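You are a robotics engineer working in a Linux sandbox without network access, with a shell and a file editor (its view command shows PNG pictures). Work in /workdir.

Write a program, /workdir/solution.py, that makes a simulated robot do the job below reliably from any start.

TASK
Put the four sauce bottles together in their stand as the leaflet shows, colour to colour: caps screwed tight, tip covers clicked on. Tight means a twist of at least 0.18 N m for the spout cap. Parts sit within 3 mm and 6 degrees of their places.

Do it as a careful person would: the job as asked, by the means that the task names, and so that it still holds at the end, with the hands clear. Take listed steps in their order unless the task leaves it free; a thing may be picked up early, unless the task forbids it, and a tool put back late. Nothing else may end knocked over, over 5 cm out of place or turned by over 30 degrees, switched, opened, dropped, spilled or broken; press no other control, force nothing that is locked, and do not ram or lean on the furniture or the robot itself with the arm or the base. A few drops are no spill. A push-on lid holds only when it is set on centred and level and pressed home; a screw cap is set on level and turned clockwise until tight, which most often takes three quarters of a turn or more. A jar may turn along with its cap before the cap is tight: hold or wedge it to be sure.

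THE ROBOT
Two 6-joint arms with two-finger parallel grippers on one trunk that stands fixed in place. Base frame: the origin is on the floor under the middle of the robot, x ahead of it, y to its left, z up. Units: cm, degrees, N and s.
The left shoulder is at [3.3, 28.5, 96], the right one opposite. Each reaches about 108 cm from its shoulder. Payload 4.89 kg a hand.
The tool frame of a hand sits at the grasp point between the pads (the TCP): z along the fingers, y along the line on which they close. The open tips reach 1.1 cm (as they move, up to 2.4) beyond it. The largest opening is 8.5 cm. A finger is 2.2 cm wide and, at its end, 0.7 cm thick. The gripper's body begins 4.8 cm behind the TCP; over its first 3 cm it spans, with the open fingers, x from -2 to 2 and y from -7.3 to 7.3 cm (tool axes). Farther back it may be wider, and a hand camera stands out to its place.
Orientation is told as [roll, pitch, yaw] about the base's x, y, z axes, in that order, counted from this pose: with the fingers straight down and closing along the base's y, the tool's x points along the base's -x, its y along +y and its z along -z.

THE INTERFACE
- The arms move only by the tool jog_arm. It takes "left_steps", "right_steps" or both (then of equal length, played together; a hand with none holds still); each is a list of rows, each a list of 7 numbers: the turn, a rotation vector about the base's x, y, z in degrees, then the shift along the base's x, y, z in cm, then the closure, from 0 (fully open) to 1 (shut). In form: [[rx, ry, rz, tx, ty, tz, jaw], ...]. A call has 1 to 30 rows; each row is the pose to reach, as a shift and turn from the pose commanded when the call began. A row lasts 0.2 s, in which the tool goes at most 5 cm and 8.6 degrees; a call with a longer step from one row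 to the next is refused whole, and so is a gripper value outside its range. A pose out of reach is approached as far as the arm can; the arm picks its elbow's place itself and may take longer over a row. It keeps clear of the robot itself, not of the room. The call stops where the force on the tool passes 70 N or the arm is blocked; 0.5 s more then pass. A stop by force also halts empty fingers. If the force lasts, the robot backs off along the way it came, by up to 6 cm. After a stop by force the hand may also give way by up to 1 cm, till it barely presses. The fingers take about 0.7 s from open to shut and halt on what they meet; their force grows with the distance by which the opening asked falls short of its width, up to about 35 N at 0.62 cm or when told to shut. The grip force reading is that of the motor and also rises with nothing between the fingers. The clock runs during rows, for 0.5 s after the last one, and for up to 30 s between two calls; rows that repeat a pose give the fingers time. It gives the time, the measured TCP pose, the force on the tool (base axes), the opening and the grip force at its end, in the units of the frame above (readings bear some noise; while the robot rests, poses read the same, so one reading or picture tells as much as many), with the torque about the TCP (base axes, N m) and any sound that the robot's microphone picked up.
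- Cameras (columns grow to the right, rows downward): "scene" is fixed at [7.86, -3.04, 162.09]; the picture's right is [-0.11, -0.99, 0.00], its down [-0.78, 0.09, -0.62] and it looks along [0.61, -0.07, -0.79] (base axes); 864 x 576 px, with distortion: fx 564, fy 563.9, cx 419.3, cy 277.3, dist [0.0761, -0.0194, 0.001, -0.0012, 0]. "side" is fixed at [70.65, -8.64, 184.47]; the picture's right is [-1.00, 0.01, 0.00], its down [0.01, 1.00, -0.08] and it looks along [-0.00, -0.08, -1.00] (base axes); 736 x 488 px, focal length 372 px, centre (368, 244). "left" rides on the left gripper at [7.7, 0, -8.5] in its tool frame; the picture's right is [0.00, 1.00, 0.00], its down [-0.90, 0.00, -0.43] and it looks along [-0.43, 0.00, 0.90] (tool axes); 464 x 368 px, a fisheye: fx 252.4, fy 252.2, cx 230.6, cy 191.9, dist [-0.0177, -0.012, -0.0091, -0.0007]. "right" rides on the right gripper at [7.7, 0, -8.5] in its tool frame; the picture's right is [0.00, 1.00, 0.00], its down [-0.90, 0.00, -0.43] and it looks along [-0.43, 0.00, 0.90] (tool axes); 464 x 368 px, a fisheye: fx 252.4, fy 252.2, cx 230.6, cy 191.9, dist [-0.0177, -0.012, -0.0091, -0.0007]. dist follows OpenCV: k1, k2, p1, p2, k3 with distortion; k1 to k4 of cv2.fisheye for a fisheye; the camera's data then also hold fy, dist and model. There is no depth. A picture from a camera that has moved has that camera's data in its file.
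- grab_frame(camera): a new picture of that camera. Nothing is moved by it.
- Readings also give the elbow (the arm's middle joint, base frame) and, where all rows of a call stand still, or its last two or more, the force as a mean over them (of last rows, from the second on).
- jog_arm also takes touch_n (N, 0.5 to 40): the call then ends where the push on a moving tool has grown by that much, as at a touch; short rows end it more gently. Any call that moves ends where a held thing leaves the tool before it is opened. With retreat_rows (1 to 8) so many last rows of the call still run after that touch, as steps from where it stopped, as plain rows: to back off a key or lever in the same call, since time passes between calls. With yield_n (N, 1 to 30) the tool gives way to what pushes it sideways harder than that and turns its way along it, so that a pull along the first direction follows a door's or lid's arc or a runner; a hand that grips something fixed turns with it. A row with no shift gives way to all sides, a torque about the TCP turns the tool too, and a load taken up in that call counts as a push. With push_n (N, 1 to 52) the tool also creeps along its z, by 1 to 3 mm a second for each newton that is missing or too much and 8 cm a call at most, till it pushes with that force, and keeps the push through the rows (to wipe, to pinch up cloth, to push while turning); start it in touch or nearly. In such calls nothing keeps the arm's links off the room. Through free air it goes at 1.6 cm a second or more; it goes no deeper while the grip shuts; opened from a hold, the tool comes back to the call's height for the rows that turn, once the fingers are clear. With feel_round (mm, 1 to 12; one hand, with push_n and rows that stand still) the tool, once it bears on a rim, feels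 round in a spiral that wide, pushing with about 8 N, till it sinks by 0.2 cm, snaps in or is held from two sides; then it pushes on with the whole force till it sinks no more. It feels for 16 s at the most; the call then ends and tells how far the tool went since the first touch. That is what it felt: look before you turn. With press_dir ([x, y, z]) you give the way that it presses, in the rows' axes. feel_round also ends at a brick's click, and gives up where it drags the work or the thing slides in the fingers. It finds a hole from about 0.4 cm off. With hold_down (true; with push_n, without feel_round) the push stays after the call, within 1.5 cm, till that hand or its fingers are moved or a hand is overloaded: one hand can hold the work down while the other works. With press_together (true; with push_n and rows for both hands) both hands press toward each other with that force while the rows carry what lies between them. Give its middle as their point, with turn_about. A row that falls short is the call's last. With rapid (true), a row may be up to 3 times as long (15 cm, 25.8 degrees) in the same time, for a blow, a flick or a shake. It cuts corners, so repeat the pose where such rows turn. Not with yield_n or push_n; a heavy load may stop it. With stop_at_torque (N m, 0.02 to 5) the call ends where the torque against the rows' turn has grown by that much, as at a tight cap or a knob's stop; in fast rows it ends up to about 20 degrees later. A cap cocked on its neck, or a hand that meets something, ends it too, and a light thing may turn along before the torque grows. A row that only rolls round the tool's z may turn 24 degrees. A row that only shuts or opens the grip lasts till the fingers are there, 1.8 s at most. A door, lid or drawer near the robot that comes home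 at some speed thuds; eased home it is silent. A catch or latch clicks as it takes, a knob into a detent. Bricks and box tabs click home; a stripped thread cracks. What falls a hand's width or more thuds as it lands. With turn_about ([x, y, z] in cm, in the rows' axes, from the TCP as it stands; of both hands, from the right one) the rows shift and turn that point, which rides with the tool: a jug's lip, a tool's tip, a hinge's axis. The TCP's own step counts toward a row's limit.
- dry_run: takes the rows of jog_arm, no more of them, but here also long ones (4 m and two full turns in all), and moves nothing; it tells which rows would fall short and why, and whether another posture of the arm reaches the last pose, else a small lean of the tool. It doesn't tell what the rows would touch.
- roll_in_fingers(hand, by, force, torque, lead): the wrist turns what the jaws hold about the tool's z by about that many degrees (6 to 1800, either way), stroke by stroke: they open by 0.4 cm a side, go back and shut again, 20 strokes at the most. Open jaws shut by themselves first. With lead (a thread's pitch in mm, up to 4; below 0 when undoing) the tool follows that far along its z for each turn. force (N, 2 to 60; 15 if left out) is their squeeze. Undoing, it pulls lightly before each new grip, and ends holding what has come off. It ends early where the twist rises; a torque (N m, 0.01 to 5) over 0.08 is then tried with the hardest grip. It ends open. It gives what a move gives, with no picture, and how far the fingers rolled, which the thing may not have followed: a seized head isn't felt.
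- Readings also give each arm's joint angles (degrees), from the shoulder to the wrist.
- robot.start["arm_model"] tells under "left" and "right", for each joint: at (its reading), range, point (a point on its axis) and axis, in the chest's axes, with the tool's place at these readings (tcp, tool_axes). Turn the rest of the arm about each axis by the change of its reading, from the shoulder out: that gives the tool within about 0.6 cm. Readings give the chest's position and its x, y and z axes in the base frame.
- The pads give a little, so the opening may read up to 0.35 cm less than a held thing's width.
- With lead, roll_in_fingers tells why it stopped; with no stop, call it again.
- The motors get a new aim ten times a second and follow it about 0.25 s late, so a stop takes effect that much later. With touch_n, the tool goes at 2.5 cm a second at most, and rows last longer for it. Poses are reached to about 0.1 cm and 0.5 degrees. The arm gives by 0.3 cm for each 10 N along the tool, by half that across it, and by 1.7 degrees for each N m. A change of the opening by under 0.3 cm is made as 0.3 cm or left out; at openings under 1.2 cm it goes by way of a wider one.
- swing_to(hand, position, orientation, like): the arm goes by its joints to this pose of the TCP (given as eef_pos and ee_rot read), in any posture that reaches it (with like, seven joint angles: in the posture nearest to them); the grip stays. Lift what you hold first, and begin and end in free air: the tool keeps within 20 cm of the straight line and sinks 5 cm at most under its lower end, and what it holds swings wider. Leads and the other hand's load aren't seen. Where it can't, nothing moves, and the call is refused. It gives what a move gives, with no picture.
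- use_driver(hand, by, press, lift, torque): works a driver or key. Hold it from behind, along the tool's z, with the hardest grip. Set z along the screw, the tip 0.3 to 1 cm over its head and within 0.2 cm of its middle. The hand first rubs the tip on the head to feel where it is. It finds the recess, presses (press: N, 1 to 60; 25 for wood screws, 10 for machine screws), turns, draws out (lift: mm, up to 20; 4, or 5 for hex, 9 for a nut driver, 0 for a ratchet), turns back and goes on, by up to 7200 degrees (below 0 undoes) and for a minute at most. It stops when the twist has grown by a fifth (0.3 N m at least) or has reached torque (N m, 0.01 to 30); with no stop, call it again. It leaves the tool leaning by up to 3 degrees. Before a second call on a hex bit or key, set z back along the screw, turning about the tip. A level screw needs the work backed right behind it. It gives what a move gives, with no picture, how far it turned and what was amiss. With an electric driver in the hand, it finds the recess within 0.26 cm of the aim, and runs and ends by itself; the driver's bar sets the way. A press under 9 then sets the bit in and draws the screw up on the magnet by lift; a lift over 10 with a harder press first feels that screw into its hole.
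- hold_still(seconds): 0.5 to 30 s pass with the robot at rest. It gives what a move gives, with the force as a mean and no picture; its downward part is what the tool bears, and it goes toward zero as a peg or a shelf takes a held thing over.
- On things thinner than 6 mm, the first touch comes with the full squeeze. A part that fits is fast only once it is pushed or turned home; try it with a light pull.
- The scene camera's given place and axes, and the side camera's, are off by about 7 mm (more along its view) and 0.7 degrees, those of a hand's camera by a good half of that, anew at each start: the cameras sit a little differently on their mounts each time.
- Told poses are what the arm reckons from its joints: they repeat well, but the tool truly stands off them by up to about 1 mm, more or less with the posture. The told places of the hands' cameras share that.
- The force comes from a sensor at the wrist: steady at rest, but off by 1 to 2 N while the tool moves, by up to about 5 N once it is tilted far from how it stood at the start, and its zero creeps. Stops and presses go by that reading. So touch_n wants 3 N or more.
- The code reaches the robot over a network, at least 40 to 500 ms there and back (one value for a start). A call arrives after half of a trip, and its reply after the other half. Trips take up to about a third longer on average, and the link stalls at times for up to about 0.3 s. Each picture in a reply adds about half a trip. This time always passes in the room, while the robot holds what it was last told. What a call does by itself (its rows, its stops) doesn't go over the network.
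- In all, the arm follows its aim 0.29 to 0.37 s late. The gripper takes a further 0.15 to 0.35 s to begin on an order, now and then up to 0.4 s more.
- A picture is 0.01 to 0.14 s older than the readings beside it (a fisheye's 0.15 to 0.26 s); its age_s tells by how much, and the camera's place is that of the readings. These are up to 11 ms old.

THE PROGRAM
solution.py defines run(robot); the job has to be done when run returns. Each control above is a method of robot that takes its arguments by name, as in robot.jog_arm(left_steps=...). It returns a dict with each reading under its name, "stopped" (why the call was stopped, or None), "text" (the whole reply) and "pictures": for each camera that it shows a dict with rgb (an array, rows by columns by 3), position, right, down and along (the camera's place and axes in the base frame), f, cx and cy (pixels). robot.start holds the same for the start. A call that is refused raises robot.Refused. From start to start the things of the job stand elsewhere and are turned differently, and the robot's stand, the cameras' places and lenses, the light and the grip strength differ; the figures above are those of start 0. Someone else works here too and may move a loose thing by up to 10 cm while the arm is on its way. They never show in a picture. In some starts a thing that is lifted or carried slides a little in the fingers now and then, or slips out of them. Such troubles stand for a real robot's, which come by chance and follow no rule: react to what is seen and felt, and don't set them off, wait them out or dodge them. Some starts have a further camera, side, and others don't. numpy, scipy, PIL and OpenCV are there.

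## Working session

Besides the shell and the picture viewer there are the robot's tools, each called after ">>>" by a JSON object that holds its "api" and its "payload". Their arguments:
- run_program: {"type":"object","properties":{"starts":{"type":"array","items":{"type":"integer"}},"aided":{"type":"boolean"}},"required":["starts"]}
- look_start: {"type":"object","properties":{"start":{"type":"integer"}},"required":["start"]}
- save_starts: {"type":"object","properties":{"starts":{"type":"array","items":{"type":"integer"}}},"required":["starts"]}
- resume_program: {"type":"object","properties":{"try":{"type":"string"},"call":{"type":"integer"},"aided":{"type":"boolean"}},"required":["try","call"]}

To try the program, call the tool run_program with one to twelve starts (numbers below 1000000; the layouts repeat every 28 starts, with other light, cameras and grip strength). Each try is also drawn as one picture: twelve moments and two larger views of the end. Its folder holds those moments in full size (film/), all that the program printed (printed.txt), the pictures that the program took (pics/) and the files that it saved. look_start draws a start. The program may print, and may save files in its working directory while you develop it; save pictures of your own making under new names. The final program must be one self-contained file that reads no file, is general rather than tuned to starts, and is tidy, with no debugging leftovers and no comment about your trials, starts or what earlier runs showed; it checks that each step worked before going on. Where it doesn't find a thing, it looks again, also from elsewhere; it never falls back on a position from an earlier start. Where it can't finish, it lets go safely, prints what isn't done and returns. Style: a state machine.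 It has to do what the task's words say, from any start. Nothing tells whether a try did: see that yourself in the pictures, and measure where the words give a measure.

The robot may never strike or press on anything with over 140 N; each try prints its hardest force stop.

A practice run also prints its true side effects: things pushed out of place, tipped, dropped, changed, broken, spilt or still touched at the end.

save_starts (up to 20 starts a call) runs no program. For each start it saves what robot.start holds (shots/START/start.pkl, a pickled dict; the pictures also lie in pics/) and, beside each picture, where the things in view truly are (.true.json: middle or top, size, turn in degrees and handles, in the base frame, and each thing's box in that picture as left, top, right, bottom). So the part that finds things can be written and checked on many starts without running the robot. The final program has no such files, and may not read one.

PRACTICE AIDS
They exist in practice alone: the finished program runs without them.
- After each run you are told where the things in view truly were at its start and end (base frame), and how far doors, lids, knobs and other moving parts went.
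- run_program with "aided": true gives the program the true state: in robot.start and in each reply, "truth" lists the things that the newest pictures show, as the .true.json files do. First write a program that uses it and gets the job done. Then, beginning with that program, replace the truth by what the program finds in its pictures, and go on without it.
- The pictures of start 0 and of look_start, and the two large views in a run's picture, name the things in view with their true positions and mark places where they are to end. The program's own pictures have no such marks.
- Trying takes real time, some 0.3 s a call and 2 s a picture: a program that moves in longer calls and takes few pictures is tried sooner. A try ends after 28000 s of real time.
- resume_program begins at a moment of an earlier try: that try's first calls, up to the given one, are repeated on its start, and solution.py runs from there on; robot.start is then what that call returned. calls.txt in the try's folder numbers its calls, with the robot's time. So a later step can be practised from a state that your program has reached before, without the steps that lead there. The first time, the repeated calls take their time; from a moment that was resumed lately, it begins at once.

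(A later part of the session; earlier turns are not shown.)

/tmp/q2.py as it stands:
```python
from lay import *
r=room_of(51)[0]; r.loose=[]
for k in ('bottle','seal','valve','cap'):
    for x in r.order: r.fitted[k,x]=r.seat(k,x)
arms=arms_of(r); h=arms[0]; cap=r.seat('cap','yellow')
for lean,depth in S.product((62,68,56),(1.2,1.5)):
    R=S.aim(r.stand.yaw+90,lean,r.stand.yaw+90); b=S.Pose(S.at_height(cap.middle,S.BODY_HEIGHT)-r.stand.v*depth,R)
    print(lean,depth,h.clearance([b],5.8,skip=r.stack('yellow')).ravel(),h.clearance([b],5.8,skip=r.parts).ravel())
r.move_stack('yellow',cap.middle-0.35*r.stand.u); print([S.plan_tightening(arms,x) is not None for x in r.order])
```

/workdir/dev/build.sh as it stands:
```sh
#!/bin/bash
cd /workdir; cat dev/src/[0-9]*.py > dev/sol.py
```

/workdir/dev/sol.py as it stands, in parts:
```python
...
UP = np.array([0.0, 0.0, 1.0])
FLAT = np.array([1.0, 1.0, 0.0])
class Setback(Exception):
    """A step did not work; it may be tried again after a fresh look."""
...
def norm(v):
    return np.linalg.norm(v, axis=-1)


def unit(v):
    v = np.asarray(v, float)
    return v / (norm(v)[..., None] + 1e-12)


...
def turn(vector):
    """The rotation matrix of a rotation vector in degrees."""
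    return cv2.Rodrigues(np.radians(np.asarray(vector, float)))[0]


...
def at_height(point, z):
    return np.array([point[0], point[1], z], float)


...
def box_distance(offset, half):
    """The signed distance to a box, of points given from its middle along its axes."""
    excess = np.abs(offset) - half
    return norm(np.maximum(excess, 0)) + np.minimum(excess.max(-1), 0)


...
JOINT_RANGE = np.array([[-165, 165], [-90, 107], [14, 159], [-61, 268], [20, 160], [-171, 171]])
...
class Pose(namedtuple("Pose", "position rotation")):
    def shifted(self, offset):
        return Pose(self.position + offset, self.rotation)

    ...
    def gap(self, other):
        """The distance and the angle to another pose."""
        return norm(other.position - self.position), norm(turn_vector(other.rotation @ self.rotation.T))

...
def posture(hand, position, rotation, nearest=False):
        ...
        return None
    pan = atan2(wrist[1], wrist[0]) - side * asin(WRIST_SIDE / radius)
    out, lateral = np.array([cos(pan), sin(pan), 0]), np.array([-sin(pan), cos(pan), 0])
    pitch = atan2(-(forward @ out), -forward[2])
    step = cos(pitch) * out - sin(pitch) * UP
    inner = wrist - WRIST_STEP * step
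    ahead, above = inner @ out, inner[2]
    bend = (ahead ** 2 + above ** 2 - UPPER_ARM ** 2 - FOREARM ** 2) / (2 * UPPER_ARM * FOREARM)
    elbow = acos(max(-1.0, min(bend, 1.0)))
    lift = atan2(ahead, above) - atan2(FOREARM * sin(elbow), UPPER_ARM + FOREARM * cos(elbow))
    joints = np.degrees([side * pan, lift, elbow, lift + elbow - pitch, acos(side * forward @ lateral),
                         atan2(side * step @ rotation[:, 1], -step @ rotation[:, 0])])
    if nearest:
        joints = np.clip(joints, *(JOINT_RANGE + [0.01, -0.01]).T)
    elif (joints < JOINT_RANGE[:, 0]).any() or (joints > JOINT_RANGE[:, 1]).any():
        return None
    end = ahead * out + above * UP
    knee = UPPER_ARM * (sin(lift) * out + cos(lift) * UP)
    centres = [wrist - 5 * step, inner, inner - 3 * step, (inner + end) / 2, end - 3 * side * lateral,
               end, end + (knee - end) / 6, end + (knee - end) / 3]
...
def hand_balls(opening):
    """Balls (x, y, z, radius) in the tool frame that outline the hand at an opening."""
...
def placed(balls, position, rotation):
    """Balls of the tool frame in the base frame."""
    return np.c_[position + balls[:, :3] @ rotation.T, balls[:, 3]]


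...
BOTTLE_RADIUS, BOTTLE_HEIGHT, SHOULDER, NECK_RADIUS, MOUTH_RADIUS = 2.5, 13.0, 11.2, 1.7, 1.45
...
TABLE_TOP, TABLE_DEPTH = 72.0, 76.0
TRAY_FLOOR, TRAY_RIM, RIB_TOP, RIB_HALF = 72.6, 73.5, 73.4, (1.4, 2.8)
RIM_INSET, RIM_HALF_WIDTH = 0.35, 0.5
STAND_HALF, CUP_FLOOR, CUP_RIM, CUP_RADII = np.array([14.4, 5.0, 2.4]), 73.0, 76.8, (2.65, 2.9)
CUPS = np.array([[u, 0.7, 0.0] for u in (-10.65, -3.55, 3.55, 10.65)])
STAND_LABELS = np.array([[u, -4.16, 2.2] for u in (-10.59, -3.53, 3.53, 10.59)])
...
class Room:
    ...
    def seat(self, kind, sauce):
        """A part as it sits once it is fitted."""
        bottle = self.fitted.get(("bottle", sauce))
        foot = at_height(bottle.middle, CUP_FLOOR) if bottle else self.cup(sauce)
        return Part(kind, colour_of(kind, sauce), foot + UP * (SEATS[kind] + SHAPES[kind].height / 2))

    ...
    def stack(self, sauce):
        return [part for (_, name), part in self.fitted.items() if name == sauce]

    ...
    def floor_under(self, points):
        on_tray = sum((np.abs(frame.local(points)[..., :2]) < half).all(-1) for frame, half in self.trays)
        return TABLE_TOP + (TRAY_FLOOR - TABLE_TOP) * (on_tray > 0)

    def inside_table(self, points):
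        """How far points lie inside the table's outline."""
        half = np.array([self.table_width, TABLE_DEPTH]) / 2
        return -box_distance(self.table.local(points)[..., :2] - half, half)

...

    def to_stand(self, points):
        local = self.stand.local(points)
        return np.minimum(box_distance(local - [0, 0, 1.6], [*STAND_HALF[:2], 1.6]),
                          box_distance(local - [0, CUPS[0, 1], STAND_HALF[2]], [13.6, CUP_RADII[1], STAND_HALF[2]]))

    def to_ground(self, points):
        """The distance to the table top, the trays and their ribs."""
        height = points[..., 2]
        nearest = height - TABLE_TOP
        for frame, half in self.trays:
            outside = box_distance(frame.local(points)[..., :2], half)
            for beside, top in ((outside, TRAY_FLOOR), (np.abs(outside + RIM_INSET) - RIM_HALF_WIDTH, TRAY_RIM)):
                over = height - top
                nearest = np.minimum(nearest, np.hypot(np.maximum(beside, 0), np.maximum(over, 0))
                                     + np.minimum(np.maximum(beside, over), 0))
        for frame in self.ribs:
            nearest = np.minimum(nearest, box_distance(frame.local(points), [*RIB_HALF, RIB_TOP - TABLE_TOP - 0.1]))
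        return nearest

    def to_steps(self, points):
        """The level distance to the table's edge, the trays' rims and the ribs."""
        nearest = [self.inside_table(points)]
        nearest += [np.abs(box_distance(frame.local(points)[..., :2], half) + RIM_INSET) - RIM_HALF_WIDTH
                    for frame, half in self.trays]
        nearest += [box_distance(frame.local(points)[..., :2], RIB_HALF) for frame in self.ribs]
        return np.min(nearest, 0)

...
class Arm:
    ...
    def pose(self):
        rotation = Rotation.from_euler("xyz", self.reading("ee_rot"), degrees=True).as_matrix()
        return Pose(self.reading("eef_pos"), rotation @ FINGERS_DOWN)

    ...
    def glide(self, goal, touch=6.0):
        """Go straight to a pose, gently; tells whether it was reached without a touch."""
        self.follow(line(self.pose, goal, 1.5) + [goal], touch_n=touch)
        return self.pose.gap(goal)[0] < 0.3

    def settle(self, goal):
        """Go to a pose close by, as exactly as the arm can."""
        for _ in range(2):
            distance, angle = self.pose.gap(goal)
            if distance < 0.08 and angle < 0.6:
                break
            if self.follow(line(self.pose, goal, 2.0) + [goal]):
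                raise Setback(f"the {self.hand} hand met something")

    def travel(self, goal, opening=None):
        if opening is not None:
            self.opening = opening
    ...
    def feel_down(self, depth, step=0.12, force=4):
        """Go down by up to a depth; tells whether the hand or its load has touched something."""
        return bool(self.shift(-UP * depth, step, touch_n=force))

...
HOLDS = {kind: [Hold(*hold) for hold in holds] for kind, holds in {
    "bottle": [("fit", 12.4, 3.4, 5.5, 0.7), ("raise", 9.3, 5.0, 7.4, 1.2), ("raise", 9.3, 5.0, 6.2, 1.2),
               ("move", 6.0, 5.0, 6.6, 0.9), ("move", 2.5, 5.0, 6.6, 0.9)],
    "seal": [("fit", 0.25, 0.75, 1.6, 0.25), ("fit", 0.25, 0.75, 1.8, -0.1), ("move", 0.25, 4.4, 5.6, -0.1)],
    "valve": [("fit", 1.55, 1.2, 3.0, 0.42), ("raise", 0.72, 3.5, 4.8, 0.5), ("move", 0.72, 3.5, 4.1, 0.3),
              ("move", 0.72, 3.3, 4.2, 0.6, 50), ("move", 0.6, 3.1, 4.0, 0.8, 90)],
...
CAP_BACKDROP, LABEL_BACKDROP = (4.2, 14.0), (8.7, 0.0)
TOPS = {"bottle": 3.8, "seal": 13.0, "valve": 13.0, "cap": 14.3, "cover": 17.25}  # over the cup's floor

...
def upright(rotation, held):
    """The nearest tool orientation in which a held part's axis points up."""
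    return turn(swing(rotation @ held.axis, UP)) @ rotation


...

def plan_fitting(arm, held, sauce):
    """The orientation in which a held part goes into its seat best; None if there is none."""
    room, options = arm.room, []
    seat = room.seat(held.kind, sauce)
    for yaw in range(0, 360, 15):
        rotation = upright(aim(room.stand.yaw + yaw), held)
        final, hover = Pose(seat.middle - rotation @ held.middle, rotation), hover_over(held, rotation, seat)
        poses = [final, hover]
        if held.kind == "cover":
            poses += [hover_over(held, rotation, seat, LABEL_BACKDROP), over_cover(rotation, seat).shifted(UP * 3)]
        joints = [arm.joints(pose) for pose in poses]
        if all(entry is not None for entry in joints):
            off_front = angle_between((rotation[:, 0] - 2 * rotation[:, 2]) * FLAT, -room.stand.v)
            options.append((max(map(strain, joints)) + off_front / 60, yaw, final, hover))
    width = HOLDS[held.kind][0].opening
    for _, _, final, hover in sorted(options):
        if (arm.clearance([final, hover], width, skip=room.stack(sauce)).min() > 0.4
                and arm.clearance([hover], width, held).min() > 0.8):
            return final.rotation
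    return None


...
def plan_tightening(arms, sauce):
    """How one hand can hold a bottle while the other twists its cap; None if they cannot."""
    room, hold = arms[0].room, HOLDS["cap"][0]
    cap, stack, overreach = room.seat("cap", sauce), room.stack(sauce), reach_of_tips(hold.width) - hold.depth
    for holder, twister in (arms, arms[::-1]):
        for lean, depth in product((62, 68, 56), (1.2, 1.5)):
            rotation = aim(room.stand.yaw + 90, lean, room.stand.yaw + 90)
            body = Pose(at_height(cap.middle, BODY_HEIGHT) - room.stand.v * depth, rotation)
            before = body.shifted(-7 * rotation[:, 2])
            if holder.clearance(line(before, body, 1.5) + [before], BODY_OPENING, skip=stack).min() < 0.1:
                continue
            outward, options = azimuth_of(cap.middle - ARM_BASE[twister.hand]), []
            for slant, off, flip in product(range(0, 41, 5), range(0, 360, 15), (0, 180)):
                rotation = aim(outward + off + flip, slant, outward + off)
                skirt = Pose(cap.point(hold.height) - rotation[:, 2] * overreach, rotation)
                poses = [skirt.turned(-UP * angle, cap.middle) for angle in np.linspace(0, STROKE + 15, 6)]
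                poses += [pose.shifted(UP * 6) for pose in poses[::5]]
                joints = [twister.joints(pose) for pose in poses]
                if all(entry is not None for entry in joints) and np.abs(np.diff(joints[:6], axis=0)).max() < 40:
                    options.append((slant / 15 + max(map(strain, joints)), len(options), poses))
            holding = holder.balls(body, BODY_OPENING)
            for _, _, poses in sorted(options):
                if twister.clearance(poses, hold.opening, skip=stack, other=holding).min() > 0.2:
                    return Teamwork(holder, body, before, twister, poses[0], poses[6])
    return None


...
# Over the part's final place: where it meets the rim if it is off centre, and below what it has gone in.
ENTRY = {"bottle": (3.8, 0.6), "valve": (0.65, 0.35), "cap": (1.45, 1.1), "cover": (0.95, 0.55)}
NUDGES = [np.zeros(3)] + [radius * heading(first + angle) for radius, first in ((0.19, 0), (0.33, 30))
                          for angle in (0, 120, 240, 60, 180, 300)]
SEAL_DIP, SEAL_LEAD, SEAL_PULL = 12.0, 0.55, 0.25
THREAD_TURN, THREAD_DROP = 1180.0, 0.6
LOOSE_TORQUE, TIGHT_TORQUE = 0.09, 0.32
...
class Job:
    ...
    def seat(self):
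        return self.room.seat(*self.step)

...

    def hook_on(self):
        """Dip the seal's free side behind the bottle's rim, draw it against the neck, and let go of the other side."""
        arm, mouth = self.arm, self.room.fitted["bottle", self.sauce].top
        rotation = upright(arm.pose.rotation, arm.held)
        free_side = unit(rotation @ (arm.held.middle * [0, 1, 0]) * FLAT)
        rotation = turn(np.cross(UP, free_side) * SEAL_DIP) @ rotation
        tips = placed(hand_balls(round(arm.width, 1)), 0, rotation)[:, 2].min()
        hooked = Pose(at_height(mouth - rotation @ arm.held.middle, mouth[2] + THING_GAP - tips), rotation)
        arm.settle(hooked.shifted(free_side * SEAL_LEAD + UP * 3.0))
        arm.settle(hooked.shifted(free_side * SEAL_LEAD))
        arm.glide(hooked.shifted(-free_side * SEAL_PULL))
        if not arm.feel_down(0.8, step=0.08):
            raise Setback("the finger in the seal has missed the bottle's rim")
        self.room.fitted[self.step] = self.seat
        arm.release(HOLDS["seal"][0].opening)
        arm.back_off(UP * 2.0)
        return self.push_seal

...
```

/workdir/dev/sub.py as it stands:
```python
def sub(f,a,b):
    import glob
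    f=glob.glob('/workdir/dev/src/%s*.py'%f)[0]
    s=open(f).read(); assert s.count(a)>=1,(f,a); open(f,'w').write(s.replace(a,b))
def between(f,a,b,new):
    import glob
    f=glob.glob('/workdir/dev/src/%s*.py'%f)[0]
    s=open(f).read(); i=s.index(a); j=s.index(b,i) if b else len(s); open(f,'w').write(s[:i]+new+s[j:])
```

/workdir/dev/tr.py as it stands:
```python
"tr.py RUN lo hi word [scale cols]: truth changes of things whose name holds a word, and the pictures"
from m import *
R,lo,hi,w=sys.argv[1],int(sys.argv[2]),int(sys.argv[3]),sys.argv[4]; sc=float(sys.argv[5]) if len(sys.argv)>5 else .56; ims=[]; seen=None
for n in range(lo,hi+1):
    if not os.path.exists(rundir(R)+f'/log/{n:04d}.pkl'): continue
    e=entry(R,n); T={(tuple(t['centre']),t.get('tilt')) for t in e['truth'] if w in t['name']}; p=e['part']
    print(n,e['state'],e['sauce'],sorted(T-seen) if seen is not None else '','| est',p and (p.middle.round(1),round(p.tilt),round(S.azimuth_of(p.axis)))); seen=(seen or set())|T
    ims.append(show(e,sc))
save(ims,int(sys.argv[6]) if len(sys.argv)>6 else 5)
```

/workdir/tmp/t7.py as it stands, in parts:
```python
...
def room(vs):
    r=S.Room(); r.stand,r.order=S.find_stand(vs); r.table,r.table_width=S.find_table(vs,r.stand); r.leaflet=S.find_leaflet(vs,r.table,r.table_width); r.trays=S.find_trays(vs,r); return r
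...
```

```bash
cd /workdir/dev; cp -r src ../tmp/src_052; cp sol.py ../tmp/good_052.py; cat > /tmp/e1.py <<'E'
from sub import *
sub('1_','''    elbow = acos(max(-1.0, min(bend, 1.0)))
''','''    elbow = acos(max(-1.0, min(bend, 1.0)))
    if nearest:
        elbow = max(elbow, radians(JOINT_RANGE[2, 0]))
''')
sub('2_','''STAND_HALF, CUP_FLOOR, CUP_RIM, CUP_RADII = np.array([14.4, 5.0, 2.4]), 73.0, 76.8, (2.65, 2.9)''','''STAND_HALF, CUP_FLOOR, CUP_RIM, CUP_RADIUS = (14.4, 5.0), 73.0, 76.8, 2.9''')
sub('2_','''        return TABLE_TOP + (TRAY_FLOOR - TABLE_TOP) * (on_tray > 0)
''','''        on_stand = (np.abs(self.stand.local(points)[..., :2]) < STAND_HALF).all(-1)
        return TABLE_TOP + np.maximum((TRAY_FLOOR - TABLE_TOP) * (on_tray > 0), (CUP_FLOOR - TABLE_TOP) * on_stand)
''')
between('2_','    def to_stand(self','    def to_ground(self','''    def to_stand(self, points):
        """The distance to the stand's plate, its strip of labels and its cups."""
        local = self.stand.local(points)
        to_axes = norm(local[..., None, :2] - CUPS[:, :2]).min(-1)
        return np.min([box_distance(local, [*STAND_HALF, CUP_FLOOR - TABLE_TOP]),
                       box_distance(local - [0, STAND_LABELS[0, 1], 0], [STAND_HALF[0], 0.55, 3.3]),
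                       box_distance(np.stack([to_axes, local[..., 2]], -1), [CUP_RADIUS, CUP_RIM - TABLE_TOP])], 0)

''')
sub('2_','''        """The level distance to the table's edge, the trays' rims and the ribs."""
        nearest = [self.inside_table(points)]
''','''        """The level distance to the edges of the table and the stand, the trays' rims and the ribs."""
        nearest = [self.inside_table(points), np.abs(box_distance(self.stand.local(points)[..., :2], STAND_HALF))]
''')
sub('6_','''                raise Setback(f"the {self.hand} hand met something")
''','''                raise Setback(f"the {self.hand} hand met something")
        if np.greater(self.pose.gap(goal), (0.6, 4)).any():
            raise Setback(f"the {self.hand} hand did not get to its place")
''')
sub('7_','''def plan_fitting(arm, held, sauce):''','''def hook_poses(seal, rotation, seat):
    """Poses that dip the free side of a held seal behind the bottle's rim, and then draw it against the neck."""
    free_side = unit(rotation @ (seal.middle * [0, 1, 0]) * FLAT)
    rotation = turn(np.cross(UP, free_side) * SEAL_DIP) @ rotation
    tips = placed(hand_balls(HOLDS["seal"][0].width), 0, rotation)[:, 2].min()
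    hooked = Pose(at_height(seat.middle - rotation @ seal.middle, CUP_FLOOR + BOTTLE_HEIGHT - tips), rotation)
    return [hooked.shifted(free_side * ahead + UP * over) for ahead, over in SEAL_PATH]


def plan_fitting(arm, held, sauce):''')
sub('7_','''        joints = [arm.joints(pose) for pose in poses]
        if all(entry is not None for entry in joints):
            off_front''','''        if held.kind == "seal":
            poses += hook_poses(held, rotation, seat)
        joints = [arm.joints(pose) for pose in poses]
        if all(entry is not None for entry in joints):
            off_front''')
sub('7_','''TOPS = {''','''SEAL_DIP, SEAL_PATH = 12.0, ((0.55, 3.0), (0.55, 0.15), (-0.25, 0.15))
TOPS = {''')
sub('8_','''SEAL_DIP, SEAL_LEAD, SEAL_PULL = 12.0, 0.55, 0.25
''','')
between('8_','    def hook_on(self):','        if not arm.feel_down(0.8','''    def hook_on(self):
        """Hook the free side of the seal on the neck, and let go of the other side at the rim."""
        arm = self.arm
        above, dipped, drawn = hook_poses(arm.held, upright(arm.pose.rotation, arm.held), self.seat)
        arm.settle(above)
        arm.settle(dipped)
        arm.glide(drawn)
''')
sub('8_','"bottle": (3.8, 0.6)','"bottle": (3.8, 1.5)')
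sub('7_','''    for holder, twister in (arms, arms[::-1]):
''','''    bottles = [part for part in room.parts if part.kind == "bottle"]  # their cups keep them clear of the fingers
    for holder, twister in (arms, arms[::-1]):
''')
sub('7_','BODY_OPENING, skip=stack).min()','BODY_OPENING, skip=stack + bottles).min()')
E
./py /tmp/e1.py; ./build.sh; grep -n "STAND_HALF\|CUP_RADII\|floor_under\|to_stand" sol.py; ./py /tmp/q2.py | tail -1; ./py tr.py 049_start56 169 330 seal 0.42 8 | cut -c1-200
```

```text
276:STAND_HALF, CUP_FLOOR, CUP_RIM, CUP_RADIUS = (14.4, 5.0), 73.0, 76.8, 2.9
413:    def floor_under(self, points):
415:        on_stand = (np.abs(self.stand.local(points)[..., :2]) < STAND_HALF).all(-1)
434:    def to_stand(self, points):
438:        return np.min([box_distance(local, [*STAND_HALF, CUP_FLOOR - TABLE_TOP]),
439:                       box_distance(local - [0, STAND_LABELS[0, 1], 0], [STAND_HALF[0], 0.55, 3.3]),
458:        nearest = [self.inside_table(points), np.abs(box_distance(self.stand.local(points)[..., :2], STAND_HALF))]
466:        nearest = np.minimum(np.minimum(self.to_walls(points), self.to_leaflet(points)) - 0.4, self.to_stand(points))
846:        for spot in peaks(scores * (room.to_stand(spots) > 1.5), spots, 0.17, 3.5):
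876:    feet[..., 2] = room.floor_under(feet)
878:    scores = rings.clip(0, 0.3).sum(0) / np.maximum((rings != 0).sum(0), 2.5) * (room.to_stand(feet) > 2)
913:        spot = view.on_level(blob.ray, room.floor_under(spot) + LYING_HEIGHT[kind])
1061:    floor, fits = room.floor_under(spot), []
1149:        floor = floor or room.floor_under(middles + SEAL_RADIUS * unit(axes * FLAT))
1156:    flat = [(partial(poses, floor=floor), (1, 1, 0, 0), 1.0) for floor in (RIB_TOP, room.floor_under(seal.middle))]
1696:    spots[..., 2] = room.floor_under(spots)
[True, True, True, True]
169 check_fit yellow  | est (array([ 60.5, -18. ,  72.2]), 0, 0)
171 check_fit yellow [] | est (array([ 60.5, -18. ,  72.2]), 0, 0)
173 check_fit yellow [] | est (array([ 60.5, -18. ,  72.2]), 0, 0)
178 find_part red [] | est (array([44.8,  9.7, 73.6]), 0, 0)
181 find_part red [] | est (array([44.8,  9.7, 73.6]), 0, 0)
183 pick_up red [] | est (array([44.4,  9.6, 73.6]), 0, 0)
188 bring red [((71.3, -6.8, 90.2), 0)] | est (array([44.4,  9.6, 73.6]), 0, 0)
198 check_fit red [((69.1, -8.9, 84.4), 0)] | est (array([44.4,  9.6, 73.6]), 0, 0)
200 find_part green [] | est (array([44. ,  1.9, 73.6]), 0, 0)
203 find_part green [] | est (array([44. ,  1.9, 73.6]), 0, 0)
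205 pick_up green [] | est (array([43.7,  1.9, 73.6]), 0, 0)
210 bring green [((76.4, -11.9, 90.3), 0)] | est (array([43.7,  1.9, 73.6]), 0, 0)
220 check_fit green [((74.2, -14.0, 84.5), 0)] | est (array([43.7,  1.9, 73.6]), 0, 0)
222 find_part yellow [] | est (array([64.1, -4. , 84.4]), 0, 0)
225 find_part yellow [] | est (array([64.1, -4. , 84.4]), 0, 0)
229 search yellow [] | est (array([64.1, -4. , 84.4]), 0, 0)
231 search yellow [] | est (array([64.1, -4. , 84.4]), 0, 0)
233 search yellow [] | est (array([64.1, -4. , 84.4]), 0, 0)
238 search yellow [] | est (array([64.1, -4. , 84.4]), 0, 0)
240 search yellow [] | est (array([64.1, -4. , 84.4]), 0, 0)
242 search yellow [] | est (array([64.1, -4. , 84.4]), 0, 0)
244 search yellow [] | est (array([64.1, -4. , 84.4]), 0, 0)
246 search yellow [] | est (array([64.1, -4. , 84.4]), 0, 0)
248 search yellow [] | est (array([64.1, -4. , 84.4]), 0, 0)
250 search yellow [] | est (array([64.1, -4. , 84.4]), 0, 0)
252 search yellow [] | est (array([64.1, -4. , 84.4]), 0, 0)
258 search yellow [] | est None
260 search yellow [] | est None
262 search yellow [] | est None
267 search yellow [] | est None
269 search yellow [] | est None
271 search yellow [] | est None
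273 search yellow [] | est None
275 search yellow [] | est None
277 search yellow [] | est None
279 search yellow [] | est None
281 search yellow [] | est None
287 search yellow [] | est None
289 search yellow [] | est None
291 search yellow [] | est None
296 search yellow [] | est None
298 search yellow [] | est None
300 search yellow [] | est None
302 search yellow [] | est None
304 search yellow [] | est None
306 search yellow [] | est None
308 search yellow [] | est None
310 search yellow [] | est None
316 find_part brown [] | est (array([ 86.6, -27.6,  73.6]), 1, 164)
318 pick_up brown [] | est (array([ 86.5, -27.5,  73.6]), 1, 176)
323 bring brown [] | est (array([ 86.5, -27.5,  73.6]), 1, -179)
330 check_fit brown [] | est (array([ 86.5, -27.5,  73.6]), 1, -179)
```

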